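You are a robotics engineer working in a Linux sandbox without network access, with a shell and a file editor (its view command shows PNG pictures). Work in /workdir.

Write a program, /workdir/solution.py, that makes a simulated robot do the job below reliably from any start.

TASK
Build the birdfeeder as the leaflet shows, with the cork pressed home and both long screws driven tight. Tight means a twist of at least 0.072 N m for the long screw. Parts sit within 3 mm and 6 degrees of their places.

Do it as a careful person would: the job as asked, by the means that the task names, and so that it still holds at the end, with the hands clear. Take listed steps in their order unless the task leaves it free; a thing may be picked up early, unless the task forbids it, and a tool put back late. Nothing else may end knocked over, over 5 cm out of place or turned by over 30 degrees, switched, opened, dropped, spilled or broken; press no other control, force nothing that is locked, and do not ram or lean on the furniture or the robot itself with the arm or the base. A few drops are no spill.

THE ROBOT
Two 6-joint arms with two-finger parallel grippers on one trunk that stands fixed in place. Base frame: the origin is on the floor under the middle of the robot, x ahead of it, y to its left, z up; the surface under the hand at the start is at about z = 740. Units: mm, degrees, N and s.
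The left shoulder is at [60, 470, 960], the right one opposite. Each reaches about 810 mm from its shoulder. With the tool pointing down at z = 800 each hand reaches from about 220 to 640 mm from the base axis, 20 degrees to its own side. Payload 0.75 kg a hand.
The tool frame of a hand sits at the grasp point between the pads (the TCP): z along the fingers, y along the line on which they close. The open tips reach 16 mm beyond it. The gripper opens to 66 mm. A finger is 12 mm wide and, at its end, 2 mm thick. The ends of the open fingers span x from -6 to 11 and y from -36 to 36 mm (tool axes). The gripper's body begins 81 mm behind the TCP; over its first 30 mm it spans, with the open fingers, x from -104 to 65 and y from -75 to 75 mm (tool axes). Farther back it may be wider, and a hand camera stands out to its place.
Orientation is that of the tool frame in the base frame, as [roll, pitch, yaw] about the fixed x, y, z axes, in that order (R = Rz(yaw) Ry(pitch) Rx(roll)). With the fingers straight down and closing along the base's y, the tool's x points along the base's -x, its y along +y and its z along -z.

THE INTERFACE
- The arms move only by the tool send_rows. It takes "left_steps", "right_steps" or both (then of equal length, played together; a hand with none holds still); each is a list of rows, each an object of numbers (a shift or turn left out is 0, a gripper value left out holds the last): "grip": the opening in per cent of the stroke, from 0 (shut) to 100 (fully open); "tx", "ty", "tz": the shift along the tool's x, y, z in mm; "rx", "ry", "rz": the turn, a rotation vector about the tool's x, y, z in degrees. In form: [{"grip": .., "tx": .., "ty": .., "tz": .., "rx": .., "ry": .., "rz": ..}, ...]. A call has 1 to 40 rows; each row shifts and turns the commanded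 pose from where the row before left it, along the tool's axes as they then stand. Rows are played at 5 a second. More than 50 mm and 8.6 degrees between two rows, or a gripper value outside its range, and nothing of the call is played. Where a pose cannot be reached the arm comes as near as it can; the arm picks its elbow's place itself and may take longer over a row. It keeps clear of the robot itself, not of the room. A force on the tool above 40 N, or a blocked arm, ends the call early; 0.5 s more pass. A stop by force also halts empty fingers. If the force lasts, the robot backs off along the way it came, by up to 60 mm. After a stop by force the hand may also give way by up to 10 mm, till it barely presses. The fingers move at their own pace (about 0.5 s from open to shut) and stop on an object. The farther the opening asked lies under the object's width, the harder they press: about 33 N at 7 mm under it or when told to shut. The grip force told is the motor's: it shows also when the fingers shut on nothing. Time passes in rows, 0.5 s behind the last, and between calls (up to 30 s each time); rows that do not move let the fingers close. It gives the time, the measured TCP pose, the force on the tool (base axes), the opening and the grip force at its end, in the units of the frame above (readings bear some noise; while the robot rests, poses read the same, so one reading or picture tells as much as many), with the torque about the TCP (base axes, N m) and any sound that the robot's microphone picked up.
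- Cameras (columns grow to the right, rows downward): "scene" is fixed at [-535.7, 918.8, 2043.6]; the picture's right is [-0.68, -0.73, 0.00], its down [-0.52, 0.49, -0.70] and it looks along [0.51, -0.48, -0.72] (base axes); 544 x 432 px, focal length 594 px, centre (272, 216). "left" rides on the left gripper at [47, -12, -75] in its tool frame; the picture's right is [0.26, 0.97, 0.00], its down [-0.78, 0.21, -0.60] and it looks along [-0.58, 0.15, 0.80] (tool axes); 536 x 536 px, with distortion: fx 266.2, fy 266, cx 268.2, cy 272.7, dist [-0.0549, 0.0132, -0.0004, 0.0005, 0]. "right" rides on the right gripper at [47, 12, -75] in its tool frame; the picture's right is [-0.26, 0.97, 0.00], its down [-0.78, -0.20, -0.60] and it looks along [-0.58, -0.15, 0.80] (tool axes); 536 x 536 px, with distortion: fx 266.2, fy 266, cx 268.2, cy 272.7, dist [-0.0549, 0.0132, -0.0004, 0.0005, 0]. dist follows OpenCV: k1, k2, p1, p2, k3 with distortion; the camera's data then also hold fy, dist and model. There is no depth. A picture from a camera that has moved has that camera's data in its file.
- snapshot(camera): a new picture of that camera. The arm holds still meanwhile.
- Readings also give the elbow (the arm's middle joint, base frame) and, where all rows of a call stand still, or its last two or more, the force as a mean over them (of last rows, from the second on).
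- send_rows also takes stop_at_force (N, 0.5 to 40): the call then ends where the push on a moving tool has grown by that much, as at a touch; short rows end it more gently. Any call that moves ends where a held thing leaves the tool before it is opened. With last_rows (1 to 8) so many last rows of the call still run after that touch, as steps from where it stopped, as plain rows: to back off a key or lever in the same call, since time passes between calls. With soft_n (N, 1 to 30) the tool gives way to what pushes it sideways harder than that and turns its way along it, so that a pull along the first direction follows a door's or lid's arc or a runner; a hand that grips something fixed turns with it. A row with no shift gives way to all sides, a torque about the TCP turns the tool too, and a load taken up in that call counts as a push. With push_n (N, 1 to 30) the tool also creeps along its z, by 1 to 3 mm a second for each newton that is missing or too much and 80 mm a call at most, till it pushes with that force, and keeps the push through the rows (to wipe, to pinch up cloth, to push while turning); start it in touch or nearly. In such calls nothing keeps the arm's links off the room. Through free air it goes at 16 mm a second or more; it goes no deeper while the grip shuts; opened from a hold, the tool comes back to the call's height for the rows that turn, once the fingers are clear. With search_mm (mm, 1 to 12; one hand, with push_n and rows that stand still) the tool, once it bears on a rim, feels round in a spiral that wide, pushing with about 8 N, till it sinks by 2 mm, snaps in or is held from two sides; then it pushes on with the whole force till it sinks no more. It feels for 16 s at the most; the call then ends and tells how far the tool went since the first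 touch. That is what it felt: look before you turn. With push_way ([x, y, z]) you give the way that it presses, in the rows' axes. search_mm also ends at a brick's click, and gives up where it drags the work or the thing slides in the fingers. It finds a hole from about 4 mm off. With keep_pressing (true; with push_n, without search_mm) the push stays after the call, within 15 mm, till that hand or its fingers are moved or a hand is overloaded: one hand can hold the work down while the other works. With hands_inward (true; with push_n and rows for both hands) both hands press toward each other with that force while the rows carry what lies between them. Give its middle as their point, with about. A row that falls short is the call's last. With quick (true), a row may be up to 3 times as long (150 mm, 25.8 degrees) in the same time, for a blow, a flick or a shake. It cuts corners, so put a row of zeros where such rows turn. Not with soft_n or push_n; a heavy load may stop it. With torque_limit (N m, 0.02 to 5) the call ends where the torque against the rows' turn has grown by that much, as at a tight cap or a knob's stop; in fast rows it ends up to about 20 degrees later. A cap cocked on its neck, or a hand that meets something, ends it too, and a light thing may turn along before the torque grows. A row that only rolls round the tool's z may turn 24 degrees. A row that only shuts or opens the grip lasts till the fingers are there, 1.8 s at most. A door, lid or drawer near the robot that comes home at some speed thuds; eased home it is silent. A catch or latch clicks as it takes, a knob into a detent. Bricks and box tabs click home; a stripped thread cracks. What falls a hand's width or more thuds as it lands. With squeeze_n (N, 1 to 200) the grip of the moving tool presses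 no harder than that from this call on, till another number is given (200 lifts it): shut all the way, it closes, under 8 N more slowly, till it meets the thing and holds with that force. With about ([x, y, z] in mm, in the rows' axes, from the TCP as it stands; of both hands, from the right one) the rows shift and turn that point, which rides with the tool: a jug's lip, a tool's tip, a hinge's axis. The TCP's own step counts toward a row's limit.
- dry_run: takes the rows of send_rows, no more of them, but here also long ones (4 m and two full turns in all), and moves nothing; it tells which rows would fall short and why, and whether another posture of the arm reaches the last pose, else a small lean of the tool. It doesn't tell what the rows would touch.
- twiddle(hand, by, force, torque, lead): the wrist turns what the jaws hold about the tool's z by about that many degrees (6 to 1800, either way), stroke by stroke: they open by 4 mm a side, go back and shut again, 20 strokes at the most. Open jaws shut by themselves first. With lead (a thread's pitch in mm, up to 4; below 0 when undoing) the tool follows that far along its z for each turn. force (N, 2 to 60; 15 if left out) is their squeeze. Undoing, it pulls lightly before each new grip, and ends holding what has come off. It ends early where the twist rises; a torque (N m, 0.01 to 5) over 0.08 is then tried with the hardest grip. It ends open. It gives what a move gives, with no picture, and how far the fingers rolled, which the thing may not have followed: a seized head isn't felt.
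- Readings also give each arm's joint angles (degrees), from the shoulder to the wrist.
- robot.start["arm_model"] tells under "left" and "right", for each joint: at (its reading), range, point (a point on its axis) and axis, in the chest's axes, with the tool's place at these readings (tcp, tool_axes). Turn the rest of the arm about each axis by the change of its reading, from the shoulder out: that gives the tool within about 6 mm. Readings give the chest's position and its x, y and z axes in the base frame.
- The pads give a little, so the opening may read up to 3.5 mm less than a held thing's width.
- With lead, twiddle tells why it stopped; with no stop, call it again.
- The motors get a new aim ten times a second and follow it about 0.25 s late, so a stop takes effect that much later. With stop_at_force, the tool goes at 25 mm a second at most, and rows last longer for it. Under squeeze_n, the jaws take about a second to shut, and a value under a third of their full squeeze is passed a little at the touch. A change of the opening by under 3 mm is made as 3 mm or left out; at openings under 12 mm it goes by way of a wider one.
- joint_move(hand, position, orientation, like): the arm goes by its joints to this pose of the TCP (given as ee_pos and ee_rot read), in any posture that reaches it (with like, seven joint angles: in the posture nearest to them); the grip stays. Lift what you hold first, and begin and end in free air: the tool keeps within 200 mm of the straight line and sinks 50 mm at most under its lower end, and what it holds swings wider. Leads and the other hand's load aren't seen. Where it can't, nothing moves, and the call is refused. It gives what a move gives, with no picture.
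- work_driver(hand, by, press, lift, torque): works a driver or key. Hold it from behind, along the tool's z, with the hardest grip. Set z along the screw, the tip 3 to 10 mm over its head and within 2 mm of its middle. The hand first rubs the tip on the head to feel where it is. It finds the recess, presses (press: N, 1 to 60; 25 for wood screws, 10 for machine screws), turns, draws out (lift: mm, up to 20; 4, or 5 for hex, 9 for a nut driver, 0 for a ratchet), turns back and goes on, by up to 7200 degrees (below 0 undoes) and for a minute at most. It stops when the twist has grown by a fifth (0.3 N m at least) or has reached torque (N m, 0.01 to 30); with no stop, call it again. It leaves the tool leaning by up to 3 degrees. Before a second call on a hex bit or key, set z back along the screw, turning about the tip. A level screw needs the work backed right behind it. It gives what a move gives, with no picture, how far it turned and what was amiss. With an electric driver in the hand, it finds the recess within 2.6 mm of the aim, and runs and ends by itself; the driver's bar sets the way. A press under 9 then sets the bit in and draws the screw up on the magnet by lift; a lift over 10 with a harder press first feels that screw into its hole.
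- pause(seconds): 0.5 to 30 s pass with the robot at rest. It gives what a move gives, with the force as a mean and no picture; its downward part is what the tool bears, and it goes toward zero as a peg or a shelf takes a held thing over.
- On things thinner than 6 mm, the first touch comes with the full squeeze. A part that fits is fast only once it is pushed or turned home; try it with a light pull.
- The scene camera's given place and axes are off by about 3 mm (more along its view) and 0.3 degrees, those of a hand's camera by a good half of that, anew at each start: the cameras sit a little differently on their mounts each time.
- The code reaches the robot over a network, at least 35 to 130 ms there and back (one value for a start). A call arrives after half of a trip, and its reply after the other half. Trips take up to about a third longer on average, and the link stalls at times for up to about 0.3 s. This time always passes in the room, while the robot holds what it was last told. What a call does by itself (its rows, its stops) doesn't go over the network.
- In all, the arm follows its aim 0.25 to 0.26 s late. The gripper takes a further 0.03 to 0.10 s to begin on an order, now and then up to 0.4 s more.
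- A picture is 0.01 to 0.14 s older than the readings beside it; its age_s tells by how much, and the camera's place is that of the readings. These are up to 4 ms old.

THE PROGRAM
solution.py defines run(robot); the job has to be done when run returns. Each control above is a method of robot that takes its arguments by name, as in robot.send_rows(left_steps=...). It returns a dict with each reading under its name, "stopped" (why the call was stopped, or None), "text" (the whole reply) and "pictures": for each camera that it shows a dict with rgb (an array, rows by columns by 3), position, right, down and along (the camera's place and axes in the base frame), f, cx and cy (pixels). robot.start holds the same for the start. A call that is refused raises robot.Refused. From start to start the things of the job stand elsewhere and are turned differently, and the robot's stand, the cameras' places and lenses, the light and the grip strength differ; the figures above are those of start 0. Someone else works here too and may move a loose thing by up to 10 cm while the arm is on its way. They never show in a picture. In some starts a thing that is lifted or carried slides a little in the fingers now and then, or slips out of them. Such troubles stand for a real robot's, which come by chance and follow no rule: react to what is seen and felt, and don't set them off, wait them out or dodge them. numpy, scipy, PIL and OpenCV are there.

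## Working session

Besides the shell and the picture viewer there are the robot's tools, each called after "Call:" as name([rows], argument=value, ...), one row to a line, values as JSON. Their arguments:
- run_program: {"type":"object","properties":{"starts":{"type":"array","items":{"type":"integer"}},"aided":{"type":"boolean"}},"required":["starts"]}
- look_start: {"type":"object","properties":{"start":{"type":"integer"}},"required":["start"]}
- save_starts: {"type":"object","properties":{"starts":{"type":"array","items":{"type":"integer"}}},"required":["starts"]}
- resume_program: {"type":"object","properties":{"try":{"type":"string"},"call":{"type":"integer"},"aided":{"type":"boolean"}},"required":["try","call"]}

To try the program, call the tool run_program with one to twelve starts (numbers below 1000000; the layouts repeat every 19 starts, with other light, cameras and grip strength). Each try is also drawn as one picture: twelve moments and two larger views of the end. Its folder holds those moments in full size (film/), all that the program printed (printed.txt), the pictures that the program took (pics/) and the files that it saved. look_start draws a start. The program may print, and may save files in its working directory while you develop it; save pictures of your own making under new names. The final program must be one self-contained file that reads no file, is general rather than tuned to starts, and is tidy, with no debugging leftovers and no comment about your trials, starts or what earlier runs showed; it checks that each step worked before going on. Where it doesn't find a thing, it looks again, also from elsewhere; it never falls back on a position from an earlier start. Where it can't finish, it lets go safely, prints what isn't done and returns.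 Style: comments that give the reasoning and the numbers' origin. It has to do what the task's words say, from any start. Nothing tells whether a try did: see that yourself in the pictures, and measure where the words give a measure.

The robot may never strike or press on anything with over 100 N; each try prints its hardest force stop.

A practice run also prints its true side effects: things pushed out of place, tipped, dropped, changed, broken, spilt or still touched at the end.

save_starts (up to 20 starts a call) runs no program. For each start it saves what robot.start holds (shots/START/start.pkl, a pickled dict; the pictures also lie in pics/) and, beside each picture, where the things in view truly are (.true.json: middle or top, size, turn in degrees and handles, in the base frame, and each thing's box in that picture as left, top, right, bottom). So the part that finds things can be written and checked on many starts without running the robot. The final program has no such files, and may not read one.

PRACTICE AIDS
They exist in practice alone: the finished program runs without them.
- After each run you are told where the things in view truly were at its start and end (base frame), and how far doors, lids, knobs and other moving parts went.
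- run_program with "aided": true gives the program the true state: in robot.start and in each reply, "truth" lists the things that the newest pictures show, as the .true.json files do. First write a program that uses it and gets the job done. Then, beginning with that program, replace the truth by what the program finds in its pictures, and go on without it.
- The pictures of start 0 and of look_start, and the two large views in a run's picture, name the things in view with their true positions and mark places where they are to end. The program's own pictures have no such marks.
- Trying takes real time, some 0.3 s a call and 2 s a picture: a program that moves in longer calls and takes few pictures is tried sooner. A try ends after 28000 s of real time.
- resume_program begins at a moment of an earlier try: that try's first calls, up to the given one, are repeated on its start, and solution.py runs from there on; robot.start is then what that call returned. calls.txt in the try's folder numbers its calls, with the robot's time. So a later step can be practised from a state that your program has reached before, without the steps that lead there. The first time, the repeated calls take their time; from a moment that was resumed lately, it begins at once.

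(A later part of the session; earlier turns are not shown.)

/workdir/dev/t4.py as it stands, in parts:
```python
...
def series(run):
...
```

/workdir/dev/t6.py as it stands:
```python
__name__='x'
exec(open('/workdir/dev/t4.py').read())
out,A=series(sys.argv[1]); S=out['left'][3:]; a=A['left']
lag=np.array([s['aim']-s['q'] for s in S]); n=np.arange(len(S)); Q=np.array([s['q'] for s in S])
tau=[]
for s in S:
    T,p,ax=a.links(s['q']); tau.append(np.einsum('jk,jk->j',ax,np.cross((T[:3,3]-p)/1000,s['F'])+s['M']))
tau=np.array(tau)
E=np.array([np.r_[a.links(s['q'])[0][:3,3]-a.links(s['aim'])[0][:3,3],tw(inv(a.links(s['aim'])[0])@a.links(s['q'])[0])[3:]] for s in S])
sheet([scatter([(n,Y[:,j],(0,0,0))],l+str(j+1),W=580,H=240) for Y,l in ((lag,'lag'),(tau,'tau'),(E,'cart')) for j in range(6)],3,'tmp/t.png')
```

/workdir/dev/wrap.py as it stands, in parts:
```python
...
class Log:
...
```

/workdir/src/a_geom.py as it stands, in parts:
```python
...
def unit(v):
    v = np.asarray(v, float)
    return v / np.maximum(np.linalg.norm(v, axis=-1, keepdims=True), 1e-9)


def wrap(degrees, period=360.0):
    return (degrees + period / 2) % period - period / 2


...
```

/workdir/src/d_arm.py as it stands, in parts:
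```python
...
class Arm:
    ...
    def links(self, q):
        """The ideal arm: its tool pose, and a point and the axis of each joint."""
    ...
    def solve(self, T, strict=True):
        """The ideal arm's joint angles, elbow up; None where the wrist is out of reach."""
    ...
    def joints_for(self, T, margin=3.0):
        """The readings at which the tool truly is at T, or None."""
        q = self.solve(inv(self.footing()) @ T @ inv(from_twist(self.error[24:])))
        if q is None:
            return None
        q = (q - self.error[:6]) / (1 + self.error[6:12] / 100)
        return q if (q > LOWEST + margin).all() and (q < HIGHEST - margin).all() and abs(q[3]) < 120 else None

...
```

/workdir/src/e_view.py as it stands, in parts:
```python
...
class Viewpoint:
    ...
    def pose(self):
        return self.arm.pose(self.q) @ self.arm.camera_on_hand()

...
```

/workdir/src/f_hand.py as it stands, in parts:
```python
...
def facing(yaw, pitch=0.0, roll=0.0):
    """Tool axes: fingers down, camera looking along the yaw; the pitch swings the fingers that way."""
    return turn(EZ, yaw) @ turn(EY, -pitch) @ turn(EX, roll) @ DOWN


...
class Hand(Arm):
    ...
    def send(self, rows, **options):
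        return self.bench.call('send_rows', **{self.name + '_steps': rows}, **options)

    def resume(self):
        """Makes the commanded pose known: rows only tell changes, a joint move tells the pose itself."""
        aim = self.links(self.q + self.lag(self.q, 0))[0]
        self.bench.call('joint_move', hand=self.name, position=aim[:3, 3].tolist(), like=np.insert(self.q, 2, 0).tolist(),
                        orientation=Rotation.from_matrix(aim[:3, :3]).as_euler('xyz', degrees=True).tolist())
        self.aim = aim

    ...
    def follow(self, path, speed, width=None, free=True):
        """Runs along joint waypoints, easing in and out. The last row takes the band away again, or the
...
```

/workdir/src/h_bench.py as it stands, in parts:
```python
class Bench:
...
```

View /workdir/tmp/t.png

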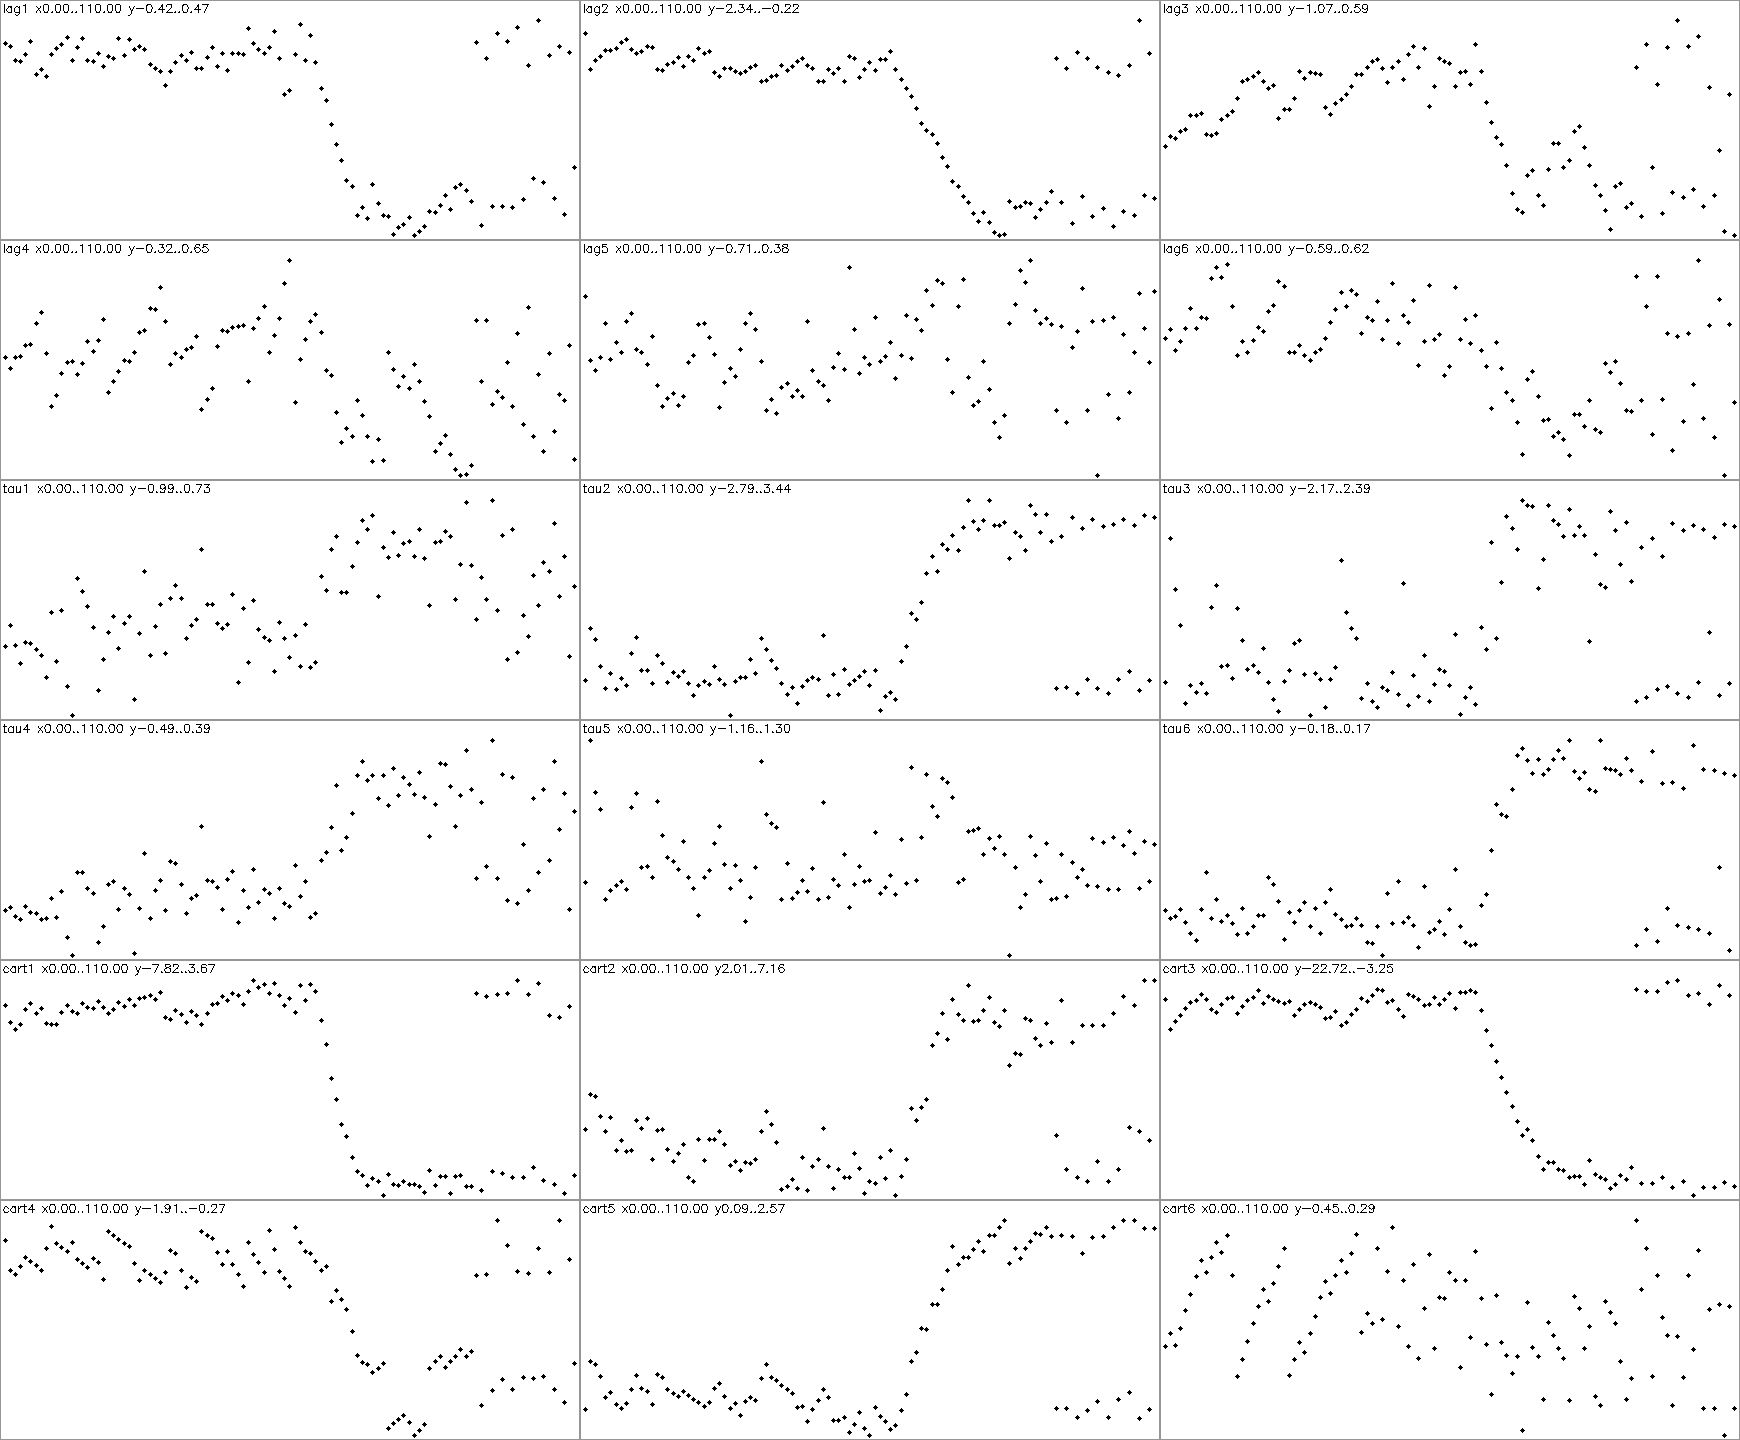

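```bash
cd /workdir && cat > dev/t7.py <<'E'
__name__='x'
exec(open('/workdir/dev/t4.py').read())
out,A=series(sys.argv[1]); S=out['left'][3:]; a=A['left']
def quant(T,kind,ra,pa):
    R=Rotation.from_matrix(T[:3,:3]); rd=lambda v,s: np.round(v/s)*s if s else v
    if kind=='rpy': R=Rotation.from_euler('xyz',rd(R.as_euler('xyz'),ra))
    if kind=='XYZ': R=Rotation.from_euler('XYZ',rd(R.as_euler('XYZ'),ra))
    if kind=='vec': R=Rotation.from_rotvec(rd(R.as_rotvec(),ra))
    if kind=='quat': R=Rotation.from_quat(rd(R.as_quat(),ra))
    return pose(rd(T[:3,3],pa),R.as_matrix())
for kind,ra in (('rpy',0),('rpy',.01),('rpy',.5*DEG),('XYZ',.01),('vec',.01),('quat',.01),('quat',.005)):
  for pa in (0,1,):
    lag=np.array([a.solve(quant(a.links(s['aim'])[0],kind,ra,pa),False)-s['q'] for s in S])
    print(kind,ra,pa,np.diff(lag[1:60],axis=0).std(0)/1.41,lag[1:60].std(0))
for s in S[:45]:
    T=a.links(s['aim'])[0]; M=a.links(s['q'])[0]
    print(T[:3,3],Rotation.from_matrix(T[:3,:3]).as_euler('xyz')*100%628.3185,'|',M[:3,3],Rotation.from_matrix(M[:3,:3]).as_euler('xyz')*100%628.3185)
E
python dev/t7.py runs/010_start1
```

```text
rpy 0 0 [0.05 0.06 0.08 0.1  0.11 0.11] [0.06 0.1  0.19 0.14 0.15 0.15]
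rpy 0 1 [0.06 0.08 0.12 0.1  0.12 0.12] [0.06 0.12 0.2  0.14 0.15 0.16]
rpy 0.01 0 [0.07 0.12 0.18 0.17 0.25 0.22] [0.09 0.16 0.28 0.21 0.32 0.26]
rpy 0.01 1 [0.08 0.14 0.21 0.17 0.25 0.22] [0.09 0.18 0.29 0.21 0.32 0.26]
rpy 0.008726646259971648 0 [0.07 0.11 0.18 0.17 0.25 0.16] [0.09 0.15 0.25 0.23 0.3  0.22]
rpy 0.008726646259971648 1 [0.08 0.12 0.2  0.17 0.26 0.17] [0.09 0.17 0.26 0.23 0.3  0.22]
XYZ 0.01 0 [0.06 0.09 0.12 0.17 0.15 0.19] [0.08 0.12 0.18 0.18 0.3  0.21]
XYZ 0.01 1 [0.08 0.11 0.15 0.17 0.16 0.2 ] [0.08 0.15 0.19 0.18 0.29 0.21]
vec 0.01 0 [0.06 0.08 0.13 0.16 0.18 0.15] [0.09 0.12 0.25 0.24 0.24 0.21]
vec 0.01 1 [0.08 0.11 0.16 0.16 0.19 0.16] [0.09 0.14 0.25 0.24 0.24 0.21]
quat 0.01 0 [0.09 0.13 0.22 0.22 0.29 0.3 ] [0.16 0.21 0.37 0.41 0.44 0.47]
quat 0.01 1 [0.1  0.15 0.25 0.22 0.3  0.3 ] [0.16 0.24 0.41 0.41 0.46 0.47]
quat 0.005 0 [0.06 0.1  0.13 0.16 0.19 0.18] [0.09 0.17 0.26 0.23 0.29 0.26]
quat 0.005 1 [0.07 0.12 0.17 0.16 0.2  0.18] [0.09 0.18 0.26 0.23 0.29 0.25]
[340.58  51.12 892.61] [316.81   0.67 264.18] | [342.9  54.7 887.6] [316.08   0.   264.42]
[340.12  50.88 891.83] [316.87   0.6  264.28] | [341.5  55.3 884.1] [315.73 627.27 264.42]
[339.66  50.64 891.04] [316.93   0.52 264.38] | [340.7  55.  884. ] [315.73 627.27 264.59]
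[339.19  50.41 890.26] [316.99   0.45 264.48] | [340.5  54.3 883.8] [315.9  627.45 264.59]
[338.73  50.17 889.47] [317.05   0.38 264.58] | [340.8  53.7 883.6] [316.08 627.79 264.59]
[338.26  49.94 888.69] [317.1    0.31 264.68] | [340.7  53.8 883.4] [316.08 627.62 264.59]
[337.8   49.71 887.91] [317.16   0.23 264.78] | [339.7  52.8 882.8] [316.08 627.79 264.59]
[337.33  49.48 887.12] [317.22   0.16 264.88] | [339.5  52.8 882.6] [316.08 627.79 264.59]
[336.87  49.26 886.34] [317.27   0.09 264.98] | [338.2  52.3 881.3] [316.43 627.62 264.77]
[336.4   49.03 885.56] [317.33   0.01 265.08] | [337.7  52.1 879.6] [316.78 627.27 264.77]
[335.93  48.81 884.78] [317.38 628.26 265.18] | [337.2  52.6 878.6] [316.6  626.92 264.77]
[335.46  48.59 883.99] [317.44 628.18 265.28] | [337.4  52.2 878.5] [316.6  627.1  264.94]
[334.99  48.37 883.21] [317.49 628.11 265.39] | [337.3  52.2 878.3] [316.6  627.1  264.94]
[334.52  48.15 882.43] [317.55 628.04 265.49] | [336.5  51.  877.6] [316.78 627.27 265.29]
[334.05  47.93 881.65] [317.6  627.96 265.59] | [335.9  51.5 875.4] [316.6  626.57 265.99]
[333.58  47.72 880.87] [317.65 627.89 265.69] | [336.   51.3 875.2] [316.6  626.57 265.99]
[333.1   47.51 880.09] [317.71 627.81 265.8 ] | [335.3  50.6 875. ] [316.6  626.75 265.99]
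[332.63  47.3  879.31] [317.76 627.74 265.9 ] | [334.8  50.1 874.5] [316.78 626.75 265.99]
[332.16  47.09 878.53] [317.81 627.67 266.  ] | [334.7  50.1 874.3] [316.78 626.75 265.99]
[331.68  46.88 877.76] [317.87 627.59 266.11] | [333.9  50.1 872.4] [316.6  626.57 265.99]
[331.21  46.67 876.98] [317.92 627.52 266.21] | [333.1  49.1 872.2] [317.3  626.57 266.16]
[330.73  46.47 876.2 ] [317.97 627.44 266.32] | [332.8  48.8 871.2] [317.3  626.57 266.16]
[330.25  46.27 875.42] [318.02 627.37 266.42] | [332.7  49.6 870.2] [317.3  626.57 266.16]
[329.77  46.06 874.65] [318.07 627.29 266.53] | [332.   48.9 869.3] [317.3  626.57 266.16]
[329.3   45.87 873.87] [318.12 627.22 266.63] | [331.9  49.2 868.7] [317.3  626.4  267.04]
[328.82  45.67 873.1 ] [318.17 627.14 266.74] | [331.1  49.  866.6] [317.13 626.05 267.04]
[328.34  45.47 872.32] [318.22 627.07 266.84] | [331.   49.  866.4] [316.95 625.88 267.04]
[327.86  45.28 871.55] [318.27 626.99 266.95] | [330.6  48.5 866.1] [317.13 626.05 267.21]
[327.38  45.09 870.77] [318.32 626.91 267.06] | [330.2  47.8 865.5] [317.13 626.22 267.21]
[326.89  44.9  870.  ] [318.37 626.84 267.16] | [329.5  47.7 864.5] [317.13 626.05 267.21]
[326.41  44.71 869.22] [318.42 626.76 267.27] | [329.4  47.3 863.5] [317.13 626.22 267.21]
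[325.93  44.52 868.45] [318.47 626.69 267.38] | [327.6  47.3 861.7] [317.3  625.88 267.21]
[325.45  44.33 867.68] [318.52 626.61 267.49] | [327.   47.1 861. ] [317.65 625.7  267.38]
[324.96  44.15 866.9 ] [318.57 626.53 267.59] | [327.   47.  860.8] [317.65 625.7  267.38]
[324.48  43.97 866.13] [318.61 626.46 267.7 ] | [326.3  47.5 858.8] [317.48 625.18 267.38]
[323.99  43.79 865.36] [318.66 626.38 267.81] | [325.4  47.8 858.3] [317.3  624.83 267.56]
[323.5   43.61 864.59] [318.71 626.31 267.92] | [325.5  47.3 858.2] [317.48 625.   267.56]
[323.02  43.43 863.82] [318.75 626.23 268.03] | [324.8  46.7 857.9] [317.48 625.   267.56]
[322.53  43.26 863.05] [318.8  626.15 268.14] | [323.8  45.4 858.1] [318.17 625.   268.26]
[322.04  43.08 862.28] [318.84 626.08 268.25] | [323.9  45.3 857.1] [318.17 625.   268.26]
[321.55  42.91 861.51] [318.89 626.   268.36] | [323.9  45.3 856.9] [318.17 625.   268.43]
[319.59  42.24 858.44] [319.07 625.69 268.8 ] | [322.   44.4 854.3] [318.17 625.   268.43]
[317.62  41.6  855.37] [319.24 625.38 269.24] | [320.4  44.5 851.2] [318.17 624.65 269.3 ]
[315.65  40.98 852.31] [319.4  625.07 269.7 ] | [318.2  43.1 847. ] [318.52 624.65 269.48]
[313.66  40.4  849.26] [319.56 624.76 270.15] | [316.6  43.1 844.2] [318.52 624.13 269.65]
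```

```bash
cd /workdir && cat > dev/t7.py <<'E'
__name__='x'
exec(open('/workdir/dev/t4.py').read())
out,A=series(sys.argv[1]); S=out['left'][3:]; a=A['left']
rd=lambda v,s: np.round(v/s)*s if s else v
def quant(T,kind,ra,pa):
    R=rd(T[:3,:3],ra); 
    if kind=='svd': U,_,V=np.linalg.svd(R); R=U@V
    else:
        tr,i,j=kind
        if tr: R=R.T
        u=unit(R[:,i]); v=unit(R[:,j]-u*(u@R[:,j])); k=3-i-j; Q=np.zeros((3,3)); Q[:,i]=u; Q[:,j]=v; Q[:,k]=np.cross(u,v)
        if np.linalg.det(Q)<0: Q[:,k]*=-1
        R=Q.T if tr else Q
    return pose(rd(T[:3,3],pa),R)
res=[]
for kind in ['svd']+[(t,i,j) for t in (0,1) for i in range(3) for j in range(3) if i!=j]:
  for ra in (0,0.01,):
   for pa in (0,1,):
    lag=np.array([a.solve(quant(a.links(s['aim'])[0],kind,ra,pa),False)-s['q'] for s in S])
    res.append((lag[1:60].std(0).sum(),str((kind,ra,pa)),np.diff(lag[1:60],axis=0).std(0)/1.41,lag[1:60].std(0)))
for r in sorted(res,key=lambda r:r[0])[:5]: print(r)
for s in S[:45]: print(s['aim'],s['q'],np.round(s['q']-s['q0'],2))
E
python dev/t7.py runs/010_start1
```

```text
(np.float64(0.7915588465804092), '((1, 0, 2), 0, 0)', array([0.05, 0.06, 0.08, 0.1 , 0.11, 0.11]), array([0.06, 0.1 , 0.19, 0.14, 0.15, 0.15]))
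(np.float64(0.7915588465804092), '((1, 2, 0), 0, 0)', array([0.05, 0.06, 0.08, 0.1 , 0.11, 0.11]), array([0.06, 0.1 , 0.19, 0.14, 0.15, 0.15]))
(np.float64(0.7915588465804106), '((0, 1, 2), 0, 0)', array([0.05, 0.06, 0.08, 0.1 , 0.11, 0.11]), array([0.06, 0.1 , 0.19, 0.14, 0.15, 0.15]))
(np.float64(0.7915588465804108), '((1, 2, 1), 0, 0)', array([0.05, 0.06, 0.08, 0.1 , 0.11, 0.11]), array([0.06, 0.1 , 0.19, 0.14, 0.15, 0.15]))
(np.float64(0.7915588465804111), '((0, 0, 2), 0, 0)', array([0.05, 0.06, 0.08, 0.1 , 0.11, 0.11]), array([0.06, 0.1 , 0.19, 0.14, 0.15, 0.15]))
[55.72 32.92 73.91  1.24 72.13 26.71] [55.35 33.27 74.3   1.03 71.94 26.53] [ 0.7   0.16  1.84  1.1  -3.07  1.96]
[55.76 32.97 73.98  1.29 72.03 26.79] [55.4  33.67 74.29  1.13 72.17 26.56] [ 0.06  0.4  -0.01  0.1   0.23  0.03]
[55.8  33.02 74.05  1.34 71.93 26.87] [55.5  33.64 74.37  1.13 72.12 26.75] [ 0.09 -0.04  0.08  0.   -0.05  0.19]
[55.84 33.07 74.12  1.39 71.83 26.95] [55.54 33.65 74.39  1.18 71.95 26.78] [ 0.05  0.01  0.02  0.05 -0.17  0.03]
[55.88 33.12 74.19  1.44 71.73 27.03] [55.56 33.64 74.45  1.18 71.68 26.79] [ 0.01 -0.01  0.06 -0.   -0.27  0.01]
[55.92 33.17 74.26  1.49 71.63 27.11] [55.54 33.69 74.41  1.22 71.76 26.76] [-0.02  0.05 -0.04  0.05  0.08 -0.03]
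[55.96 33.22 74.33  1.54 71.53 27.19] [55.72 33.72 74.48  1.18 71.57 26.95] [ 0.18  0.03  0.07 -0.05 -0.19  0.19]
[56.   33.27 74.4   1.59 71.43 27.27] [55.74 33.71 74.53  1.18 71.52 26.97] [ 0.02 -0.01  0.06  0.   -0.05  0.02]
[56.04 33.32 74.47  1.64 71.33 27.35] [55.8  33.73 74.76  1.41 71.27 27.06] [ 0.07  0.02  0.23  0.24 -0.26  0.09]
[56.08 33.37 74.54  1.69 71.23 27.43] [55.76 33.88 74.84  1.7  71.13 26.92] [-0.05  0.15  0.08  0.29 -0.14 -0.14]
[56.12 33.42 74.61  1.74 71.13 27.51] [55.77 33.96 74.9   1.7  71.21 26.93] [0.01 0.08 0.05 0.   0.09 0.01]
[56.16 33.47 74.68  1.79 71.03 27.59] [55.79 33.99 74.86  1.65 71.12 27.07] [ 0.03  0.03 -0.04 -0.05 -0.09  0.14]
[56.2  33.52 74.75  1.84 70.93 27.67] [55.8  34.   74.9   1.65 71.08 27.08] [ 0.01  0.    0.04  0.   -0.04  0.01]
[56.24 33.57 74.82  1.89 70.83 27.75] [55.94 34.05 74.94  1.7  70.84 27.39] [ 0.14  0.06  0.04  0.05 -0.24  0.32]
[56.28 33.62 74.89  1.94 70.73 27.83] [55.92 34.33 74.91  1.81 70.99 27.75] [-0.02  0.27 -0.03  0.1   0.15  0.35]
[56.32 33.67 74.96  1.99 70.63 27.91] [55.93 34.38 74.84  1.81 71.   27.75] [ 0.    0.06 -0.06 -0.    0.    0.  ]
[56.36 33.72 75.03  2.04 70.53 27.99] [56.06 34.37 74.9   1.76 70.86 27.89] [ 0.13 -0.01  0.06 -0.05 -0.14  0.14]
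[56.4  33.77 75.1   2.09 70.43 28.07] [56.1  34.4  74.95  1.85 70.73 27.9 ] [ 0.04  0.03  0.05  0.09 -0.13  0.01]
[56.44 33.82 75.17  2.14 70.33 28.15] [56.11 34.41 74.99  1.85 70.69 27.91] [ 0.01  0.    0.04  0.   -0.04  0.01]
[56.48 33.87 75.24  2.19 70.23 28.23] [56.2  34.54 75.13  1.81 70.55 28.01] [ 0.09  0.14  0.14 -0.04 -0.14  0.1 ]
[56.52 33.92 75.31  2.24 70.13 28.31] [56.2  34.5  75.25  2.19 70.28 27.98] [-0.   -0.04  0.12  0.38 -0.27 -0.03]
[56.56 33.97 75.38  2.29 70.03 28.39] [56.25 34.59 75.3   2.19 70.14 28.02] [ 0.05  0.09  0.05  0.   -0.14  0.04]
[56.6  34.02 75.45  2.34 69.93 28.47] [56.21 34.52 75.62  2.19 69.88 27.97] [-0.04 -0.07  0.33  0.   -0.26 -0.05]
[56.64 34.07 75.52  2.39 69.83 28.55] [56.32 34.62 75.63  2.19 69.78 28.08] [ 0.11  0.1   0.    0.   -0.11  0.11]
[56.68 34.12 75.59  2.44 69.73 28.63] [56.29 34.65 75.69  2.25 69.75 28.53] [-0.03  0.03  0.07  0.05 -0.03  0.45]
[56.72 34.17 75.66  2.49 69.63 28.71] [56.38 34.9  75.68  2.26 69.74 28.61] [ 0.08  0.25 -0.02  0.01 -0.01  0.08]
[56.76 34.22 75.73  2.54 69.53 28.79] [56.4  35.   75.54  2.22 69.91 28.65] [ 0.02  0.1  -0.13 -0.04  0.17  0.04]
[56.8  34.27 75.8   2.59 69.43 28.87] [56.45 34.96 75.67  2.26 69.67 28.78] [ 0.05 -0.03  0.12  0.04 -0.23  0.13]
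[56.84 34.32 75.87  2.64 69.33 28.95] [56.56 35.02 75.69  2.21 69.51 28.9 ] [ 0.1   0.06  0.02 -0.05 -0.17  0.11]
[56.88 34.37 75.94  2.69 69.23 29.03] [56.61 35.09 75.76  2.27 69.44 28.93] [ 0.05  0.07  0.07  0.05 -0.06  0.03]
[56.92 34.42 76.01  2.74 69.13 29.11] [56.66 35.16 75.84  2.22 69.21 28.99] [ 0.05  0.07  0.08 -0.05 -0.24  0.06]
[56.96 34.47 76.08  2.79 69.03 29.19] [56.76 35.19 76.16  2.42 68.98 29.01] [ 0.1   0.03  0.32  0.2  -0.23  0.02]
[57.   34.52 76.15  2.84 68.93 29.27] [56.74 35.2  76.29  2.66 68.83 29.  ] [-0.02  0.01  0.13  0.24 -0.15 -0.01]
[57.04 34.57 76.22  2.89 68.83 29.35] [56.75 35.24 76.28  2.66 68.81 29.01] [ 0.01  0.03 -0.02  0.   -0.02  0.01]
[57.08 34.62 76.29  2.94 68.73 29.43] [56.76 35.44 76.32  2.73 68.87 28.99] [ 0.01  0.21  0.04  0.07  0.06 -0.01]
[57.12 34.67 76.36  2.99 68.63 29.51] [56.82 35.49 76.35  2.74 69.02 29.15] [0.06 0.04 0.03 0.01 0.15 0.16]
[57.16 34.72 76.43  3.04 68.53 29.59] [56.83 35.49 76.35  2.78 68.86 29.14] [ 0.01  0.01  0.01  0.04 -0.15 -0.01]
[57.2  34.77 76.5   3.09 68.43 29.67] [56.93 35.54 76.33  2.79 68.84 29.24] [ 0.1   0.05 -0.02  0.   -0.03  0.1 ]
[57.24 34.82 76.57  3.14 68.33 29.75] [56.97 35.48 76.4   3.17 68.6  29.54] [ 0.04 -0.06  0.07  0.38 -0.23  0.3 ]
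[57.28 34.87 76.64  3.19 68.23 29.83] [56.97 35.59 76.42  3.17 68.48 29.53] [-0.    0.1   0.02  0.   -0.12 -0.01]
[57.32 34.92 76.71  3.24 68.13 29.91] [56.97 35.6  76.44  3.17 68.44 29.63] [-0.    0.01  0.02  0.   -0.04  0.1 ]
[57.48 35.12 76.99  3.44 67.73 30.23] [57.2  35.75 76.71  3.18 68.02 29.84] [ 0.24  0.15  0.27  0.01 -0.43  0.21]
[57.64 35.32 77.27  3.64 67.33 30.55] [57.31 35.91 77.06  3.31 67.65 30.38] [ 0.1   0.16  0.35  0.13 -0.37  0.54]
[57.8  35.52 77.55  3.84 66.93 30.87] [57.54 36.18 77.45  3.52 66.87 30.59] [ 0.23  0.27  0.39  0.21 -0.78  0.21]
[57.96 35.72 77.83  4.04 66.53 31.19] [57.63 36.42 77.61  3.69 66.72 30.7 ] [ 0.09  0.24  0.16  0.18 -0.15  0.11]
```

```bash
cd /workdir && cat > solution.py <<'E'
exec(open('/workdir/dev/lib.py').read())
exec(open('/workdir/dev/wrap.py').read())
def run(robot):
    r=Log(robot); b=Bench(r); h=b.left
    h.follow([h.joints_for(pose((350,60,900),facing(-30)))],FAST)
    h.resume()
    for key,big,small,n in (('rz',2,0.1,30),('tz',20,0.25,30),('ty',10,0.25,24)):
        h.send([{key:big/4}]*4)
        for k in range(n): h.send([{key:small}])
    for k in range(8): h.send([{}])
    for k in range(6):
        h.send([{'rz':2}]*2); h.send([{'rz':-2}]*2)
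    for k in range(6):
        h.send([{'tz':-5}]*4); h.send([{'tz':5}]*4)
    print(r.n,r.real,time.time()-r.t0,r.last['t'])
E
```

```text
(no output)
```

Call:
run_program(starts=[1])

```text
start 1: the program ran to its end; ended at 111 s after 122 calls; force stops 0; side effects: none; picture: runs/011_start1/film.png
truly, at the start (base frame, mm): feeder base middle [467.0, 62.0, 754.0], turned 90.0 degrees; seed wedge middle [246.0, 108.0, 756.0], turned -82.0 degrees; feeder gable middle [495.0, 433.0, 790.0], turned -121.0 degrees; clear pane middle [460.0, 265.0, 782.0], turned -90.0 degrees; feeder perch middle [261.0, 302.0, 746.0], turned -89.0 degrees; feeder gable middle [364.0, 489.0, 790.0], turned -107.0 degrees; clear pane middle [520.0, 265.0, 782.0], turned -90.0 degrees; feeder perch middle [390.0, 337.0, 746.0], turned -88.0 degrees; green feeder roof middle [312.0, -206.0, 761.0], turned -90.0 degrees; feeder hanger middle [444.0, -233.0, 771.0], turned -96.0 degrees; filler cork middle [489.0, -102.0, 752.0], turned 147.0 degrees; long screw middle [530.0, -160.0, 812.0], turned -90.0 degrees; long screw middle [530.0, -210.0, 812.0], turned -90.0 degrees; electric cross screwdriver middle [529.0, -333.0, 899.0], turned -90.0 degrees; way bar (green end pushed in: it drives in; red: o middle [524.0, -333.0, 848.0], slid to 5.0 (shut -5.0, open 5.0); cross screwdriver middle [530.0, -416.0, 841.0], turned -90.0 degrees
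truly, at the end (base frame, mm): feeder base middle [467.0, 62.0, 754.0], turned 90.0 degrees; seed wedge middle [246.0, 108.0, 756.0], turned -82.0 degrees; feeder gable middle [495.0, 433.0, 790.0], turned -121.0 degrees; clear pane middle [460.0, 265.0, 782.0], turned -90.0 degrees; feeder perch middle [261.0, 302.0, 746.0], turned -89.0 degrees; feeder gable middle [364.0, 489.0, 790.0], turned -107.0 degrees; clear pane middle [520.0, 265.0, 782.0], turned -90.0 degrees; feeder perch middle [390.0, 337.0, 746.0], turned -88.0 degrees; green feeder roof middle [312.0, -206.0, 761.0], turned -90.0 degrees; feeder hanger middle [444.0, -233.0, 771.0], turned -96.0 degrees; filler cork middle [489.0, -102.0, 752.0], turned 147.0 degrees; long screw middle [530.0, -160.0, 812.0], turned -90.0 degrees; long screw middle [530.0, -210.0, 812.0], turned -90.0 degrees; electric cross screwdriver middle [529.0, -333.0, 899.0], turned -90.0 degrees; way bar (green end pushed in: it drives in; red: o middle [524.0, -333.0, 848.0], slid to 5.0 (shut -5.0, open 5.0); cross screwdriver middle [530.0, -416.0, 841.0], turned -90.0 degrees
truly, parts that move: way bar (green end pushed in: it drives in; red: o slides from -5 (shut) to 5 (open) mm: 5 at the start, 5 to 5 on the way, 5 at the end
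122 52.282745599746704 52.40567111968994 111.0
```

```bash
cd /workdir && python dev/t6.py runs/011_start1; cat > dev/t7.py <<'E'
__name__='x'
exec(open('/workdir/dev/t4.py').read())
out,A=series(sys.argv[1]); S=out['left'][3:]; a=A['left']
for s in S:
    T=a.links(s['aim'])[0]; M=a.links(s['q'])[0]
    print(s['i'],T[:3,3].round(1),Rotation.from_matrix(T[:3,:3]).as_euler('xyz',degrees=True)[2].round(1),'|',M[:3,3],Rotation.from_matrix(M[:3,:3]).as_euler('xyz',degrees=True),s['M'][2])
E
python dev/t7.py runs/011_start1
```

```text
4 [352.   57.5 912.3] 148.0 | [351.   61.2 897.8] [179.6  -0.2 148.5] 0.1
5 [352.   57.5 912.3] 147.9 | [351.   61.2 897.8] [179.6  -0.2 148.5] 0.11
6 [352.   57.5 912.3] 147.8 | [351.   61.2 897.9] [179.6  -0.2 148.5] 0.13
7 [352.   57.5 912.3] 147.7 | [350.7  60.1 897.2] [179.9  -0.1 147.8] 0.03
8 [352.   57.5 912.3] 147.6 | [350.2  60.3 897.3] [179.9  -0.2 147.9] 0.04
9 [352.   57.5 912.3] 147.5 | [350.2  60.3 897.3] [179.9  -0.2 147.7] 0.12
10 [352.   57.5 912.3] 147.4 | [350.2  60.4 897.4] [179.9  -0.2 147.7] 0.09
11 [352.   57.5 912.3] 147.3 | [350.2  60.4 897.5] [179.9  -0.2 147.6] 0.13
12 [352.   57.5 912.3] 147.2 | [349.9  60.7 897.4] [179.9  -0.3 147.6] 0.1
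13 [352.   57.5 912.3] 147.1 | [349.6  61.1 897.5] [179.8  -0.4 147.5] 0.12
14 [352.   57.5 912.3] 147.0 | [349.7  61.1 897.6] [179.8  -0.4 147.5] 0.12
15 [352.   57.5 912.3] 146.9 | [349.7  61.  897.7] [179.8  -0.4 147.5] 0.18
16 [352.   57.5 912.3] 146.8 | [349.7  61.  897.8] [179.8  -0.4 147.5] 0.16
17 [352.   57.5 912.3] 146.7 | [349.7  61.  897.9] [179.9  -0.4 146.8] 0.14
18 [352.   57.5 912.3] 146.6 | [349.6  61.  897.9] [179.9  -0.4 146.8] 0.14
19 [352.   57.5 912.3] 146.5 | [349.6  61.  897.9] [179.9  -0.3 146.8] 0.13
20 [352.   57.5 912.3] 146.4 | [349.7  61.  898. ] [179.9  -0.3 146.8] 0.1
21 [352.   57.5 912.3] 146.3 | [349.7  61.  898.1] [179.9  -0.3 146.6] 0.12
22 [352.   57.5 912.3] 146.2 | [349.7  60.9 898.1] [179.9  -0.3 146.6] 0.08
23 [352.   57.5 912.3] 146.1 | [349.7  60.9 898.2] [179.9  -0.3 146.5] 0.1
24 [352.   57.5 912.3] 146.0 | [349.7  61.  898.3] [179.8  -0.3 146.3] 0.11
25 [352.   57.5 912.3] 145.9 | [349.7  60.9 898.4] [179.8  -0.3 146.3] 0.13
26 [352.   57.5 912.3] 145.8 | [349.6  61.1 898.7] [179.8  -0.4 146.1] 0.11
27 [352.   57.5 912.3] 145.7 | [349.6  61.1 898.8] [179.8  -0.4 146.1] 0.09
28 [352.   57.5 912.3] 145.6 | [349.6  61.1 898.9] [179.8  -0.3 145.9] 0.13
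29 [352.   57.5 912.3] 145.5 | [349.7  61.1 898.9] [179.8  -0.3 145.9] 0.12
30 [352.   57.5 912.3] 145.4 | [349.7  61.  898.9] [179.8  -0.3 145.9] 0.12
31 [352.   57.5 912.3] 145.3 | [349.7  61.  899. ] [179.8  -0.3 145.8] 0.1
32 [352.   57.5 912.3] 145.2 | [349.7  61.  899. ] [179.8  -0.3 145.8] 0.09
33 [352.   57.5 912.3] 145.1 | [349.7  61.  899.1] [179.8  -0.3 145.6] 0.11
34 [352.   57.5 912.3] 145.0 | [349.7  61.  899.1] [179.8  -0.3 145.5] 0.16
35 [352.4  57.1 892.3] 145.0 | [351.4  58.5 887.7] [-179.8    0.7  145.4] 0.11
36 [352.4  57.1 892.1] 145.0 | [351.5  58.7 885.9] [-179.8    0.6  145.4] 0.07
37 [352.4  57.1 891.8] 145.0 | [351.4  58.8 885.7] [-179.8    0.6  145.4] 0.1
38 [352.4  57.1 891.6] 145.0 | [351.4  58.8 885.5] [-179.8    0.6  145.4] 0.02
39 [352.4  57.1 891.3] 145.0 | [351.3  58.9 885.4] [-179.9    0.6  145.4] 0.11
40 [352.4  57.1 891.1] 145.0 | [351.3  58.8 885.5] [-179.8    0.6  145.4] 0.07
41 [352.4  57.1 890.8] 145.0 | [351.3  58.9 885.3] [-179.9    0.5  145.4] 0.11
42 [352.4  57.1 890.6] 145.0 | [351.3  58.8 885.2] [-179.9    0.6  145.4] 0.1
43 [352.4  57.1 890.3] 145.0 | [351.3  58.9 885. ] [-179.9    0.5  145.4] 0.1
44 [352.4  57.  890.1] 145.0 | [351.2  58.9 884.7] [-179.9    0.5  145.4] 0.11
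45 [352.4  57.  889.8] 145.0 | [351.3  58.7 884.6] [-179.8    0.6  145.4] 0.08
46 [352.4  57.  889.6] 145.0 | [351.3  58.8 884.4] [-179.9    0.6  145.4] 0.08
47 [352.4  57.  889.3] 145.0 | [351.2  58.8 884.2] [-179.9    0.5  145.3] 0.08
48 [352.4  57.  889.1] 145.0 | [351.3  58.8 884.3] [-179.9    0.6  145.3] 0.08
49 [352.4  57.  888.8] 145.0 | [351.2  58.9 884.1] [-179.9    0.6  145.3] 0.1
50 [352.4  57.  888.6] 145.0 | [351.2  59.  883.9] [-179.9    0.5  145.3] 0.06
51 [352.4  57.  888.3] 145.0 | [351.1  59.1 883.8] [-179.9    0.5  145.3] 0.08
52 [352.4  57.  888.1] 145.0 | [351.   59.  883.4] [-179.9    0.5  145.3] 0.04
53 [352.4  57.  887.8] 145.0 | [351.1  59.2 882.1] [-179.9    0.4  145.3] 0.09
54 [352.5  57.  887.6] 145.0 | [351.1  59.3 882. ] [-179.9    0.4  145.3] 0.09
55 [352.5  57.  887.3] 145.0 | [351.1  59.3 881.9] [-179.9    0.4  145.3] 0.09
56 [352.5  57.  887.1] 145.0 | [351.1  59.3 881.8] [-179.9    0.4  145.3] 0.07
57 [352.5  57.  886.8] 145.0 | [351.5  58.8 881.7] [-179.9    0.6  145.3] 0.04
58 [352.5  57.  886.6] 145.0 | [351.5  58.6 881.6] [-179.9    0.6  145.3] 0.07
59 [352.5  57.  886.3] 145.0 | [351.5  58.7 881.4] [-179.9    0.6  145.3] 0.1
60 [352.5  57.  886.1] 145.0 | [351.4  58.8 881.3] [-179.9    0.6  145.3] 0.09
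61 [352.5  57.  885.8] 145.0 | [351.4  58.9 881.1] [-179.9    0.5  145.3] 0.11
62 [352.5  56.9 885.6] 145.0 | [351.7  58.5 880.9] [-179.9    0.6  145.3] 0.09
63 [352.5  56.9 885.3] 145.0 | [351.7  58.6 880.8] [-179.9    0.6  145.3] 0.09
64 [352.5  56.9 885.1] 145.0 | [351.6  58.7 880.6] [-179.9    0.6  145.3] 0.07
65 [352.5  56.9 884.8] 145.0 | [351.6  58.7 880.5] [-179.9    0.6  145.3] 0.07
66 [358.2  65.1 884.7] 145.0 | [355.2  65.2 875.5] [180.    0.2 145. ] 0.1
67 [358.4  65.3 884.7] 145.0 | [355.1  65.4 875.1] [180.    0.2 145. ] 0.12
68 [358.5  65.5 884.7] 145.0 | [355.1  65.5 875. ] [180.    0.1 145. ] 0.07
69 [358.7  65.7 884.7] 145.0 | [355.1  65.6 875. ] [179.9   0.1 145.1] 0.11
70 [358.8  65.9 884.7] 145.0 | [354.8  65.8 874.9] [179.9   0.1 145.1] 0.09
71 [359.   66.1 884.7] 145.0 | [354.8  65.9 874.8] [179.9   0.1 145.1] 0.08
72 [359.1  66.3 884.7] 145.0 | [354.4  66.5 873.8] [179.9   0.  145. ] 0.07
73 [359.2  66.6 884.7] 145.0 | [354.5  66.7 873.8] [179.9   0.  145. ] 0.1
74 [359.4  66.8 884.7] 145.0 | [354.6  66.8 873.8] [179.9   0.  145. ] 0.13
75 [359.5  67.  884.7] 145.0 | [354.6  66.9 873.8] [179.9   0.  145. ] 0.09
76 [359.7  67.2 884.7] 145.0 | [354.9  67.1 873.7] [179.9   0.  145. ] 0.11
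77 [359.8  67.4 884.7] 145.0 | [354.9  67.2 873.6] [179.9   0.  145. ] 0.12
78 [360.   67.6 884.7] 145.0 | [355.1  67.4 873.6] [179.9   0.  145. ] 0.12
79 [360.1  67.8 884.7] 145.0 | [355.1  67.5 873.6] [179.9  -0.1 145. ] 0.13
80 [360.2  68.  884.7] 145.0 | [355.2  67.6 873.6] [179.9  -0.1 145. ] 0.12
81 [360.4  68.2 884.7] 145.0 | [355.3  67.9 873.8] [179.9  -0.1 145. ] 0.1
82 [360.5  68.4 884.7] 145.0 | [355.3  68.  873.8] [179.9  -0.1 145. ] 0.1
83 [360.7  68.6 884.7] 145.0 | [355.5  68.2 873.8] [179.9  -0.1 145. ] 0.1
84 [360.8  68.8 884.7] 145.0 | [355.5  68.3 873.8] [179.9  -0.1 145. ] 0.08
85 [361.   69.  884.7] 145.0 | [355.8  68.4 873.8] [179.9  -0.1 145. ] 0.08
86 [361.1  69.2 884.7] 145.0 | [355.7  68.5 873.7] [179.9  -0.1 145. ] 0.12
87 [361.2  69.4 884.7] 145.0 | [355.7  68.7 873.6] [179.9  -0.1 145. ] 0.1
88 [361.4  69.6 884.7] 145.0 | [356.   68.9 873.6] [179.9  -0.1 145. ] 0.1
89 [361.5  69.8 884.7] 145.0 | [356.4  69.2 873.7] [179.9  -0.1 145. ] 0.08
90 [361.7  70.  884.7] 145.0 | [356.6  69.5 873.7] [179.9  -0.1 145. ] 0.09
91 [361.7  70.  884.7] 145.0 | [356.7  69.6 873.7] [179.9  -0.1 145. ] 0.12
92 [361.7  70.  884.7] 145.0 | [356.7  69.7 873.7] [179.9  -0.1 145. ] 0.1
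93 [361.7  70.  884.7] 145.0 | [356.7  69.6 873.6] [179.9  -0.1 145. ] 0.14
94 [361.7  70.  884.7] 145.0 | [356.8  69.7 873.6] [179.9  -0.1 145. ] 0.09
95 [361.7  70.  884.7] 145.0 | [356.8  69.8 873.6] [179.9  -0.1 145. ] 0.07
96 [361.7  70.  884.7] 145.0 | [356.8  69.8 873.6] [179.9  -0.1 145. ] 0.03
97 [361.7  70.  884.7] 145.0 | [356.8  69.9 873.6] [179.9  -0.1 145. ] 0.08
98 [361.7  70.  884.7] 145.0 | [356.9  70.  873.6] [179.9  -0.1 145. ] 0.11
99 [361.7  70.  884.7] 141.0 | [356.8  70.3 872.5] [179.9   0.  140.9] 0.1
100 [361.7  70.  884.7] 145.0 | [356.8  70.4 872.5] [179.9   0.  144.5] -0.07
101 [361.7  70.  884.7] 141.0 | [356.8  70.5 872.5] [179.9   0.  141.1] 0.06
102 [361.7  70.  884.7] 145.0 | [356.8  70.6 872.5] [179.9   0.  144.4] -0.07
103 [361.7  70.  884.7] 141.0 | [356.9  70.7 872.5] [179.9   0.  141. ] 0.09
104 [361.7  70.  884.7] 145.0 | [356.9  70.8 872.5] [179.9   0.  144.6] -0.09
105 [361.7  70.  884.7] 141.0 | [356.8  70.9 872.4] [179.9   0.  141. ] 0.13
106 [361.7  70.  884.7] 145.0 | [356.8  71.  872.4] [179.9   0.  144.3] -0.08
107 [361.7  70.  884.7] 141.0 | [356.8  71.1 872.4] [179.9  -0.1 141. ] 0.09
108 [361.7  70.  884.7] 145.0 | [356.9  71.1 872.5] [179.9   0.  144.5] -0.04
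109 [361.7  70.  884.7] 141.0 | [356.9  71.2 872.5] [179.9   0.  141.1] 0.09
110 [361.7  70.  884.7] 145.0 | [357.   71.2 872.6] [179.9   0.  144.3] -0.07
111 [361.4  70.5 904.7] 145.0 | [355.   73.6 883.3] [179.5  -1.1 144.4] -0.09
112 [361.7  70.  884.7] 145.0 | [358.4  69.5 879.8] [-179.9    0.8  144.4] -0.07
113 [361.4  70.5 904.7] 145.0 | [354.7  74.4 883.2] [179.5  -1.1 144.4] -0.1
114 [361.7  70.  884.7] 145.0 | [358.7  69.3 881.2] [-179.8    0.9  144.4] -0.12
115 [361.4  70.5 904.7] 145.0 | [355.1  74.2 884.2] [179.6  -1.1 144.4] -0.11
116 [361.7  70.  884.7] 145.0 | [358.7  70.  880.6] [-179.8    0.8  144.4] -0.05
117 [361.4  70.5 904.7] 145.0 | [355.1  74.6 883.8] [179.6  -1.1 144.4] -0.12
118 [361.7  70.  884.7] 145.0 | [358.7  69.6 881.2] [-179.8    0.9  144.4] -0.1
119 [361.4  70.5 904.7] 145.0 | [355.7  73.5 885.2] [179.6  -0.9 144.5] -0.05
120 [361.7  70.  884.7] 145.0 | [358.6  69.9 881. ] [-179.8    0.9  144.5] -0.12
121 [361.4  70.5 904.7] 145.0 | [355.1  74.9 883.9] [179.6  -1.1 144.5] -0.09
122 [361.7  70.  884.7] 145.0 | [359.2  69.2 881.6] [-179.8    1.   144.5] -0.07
```

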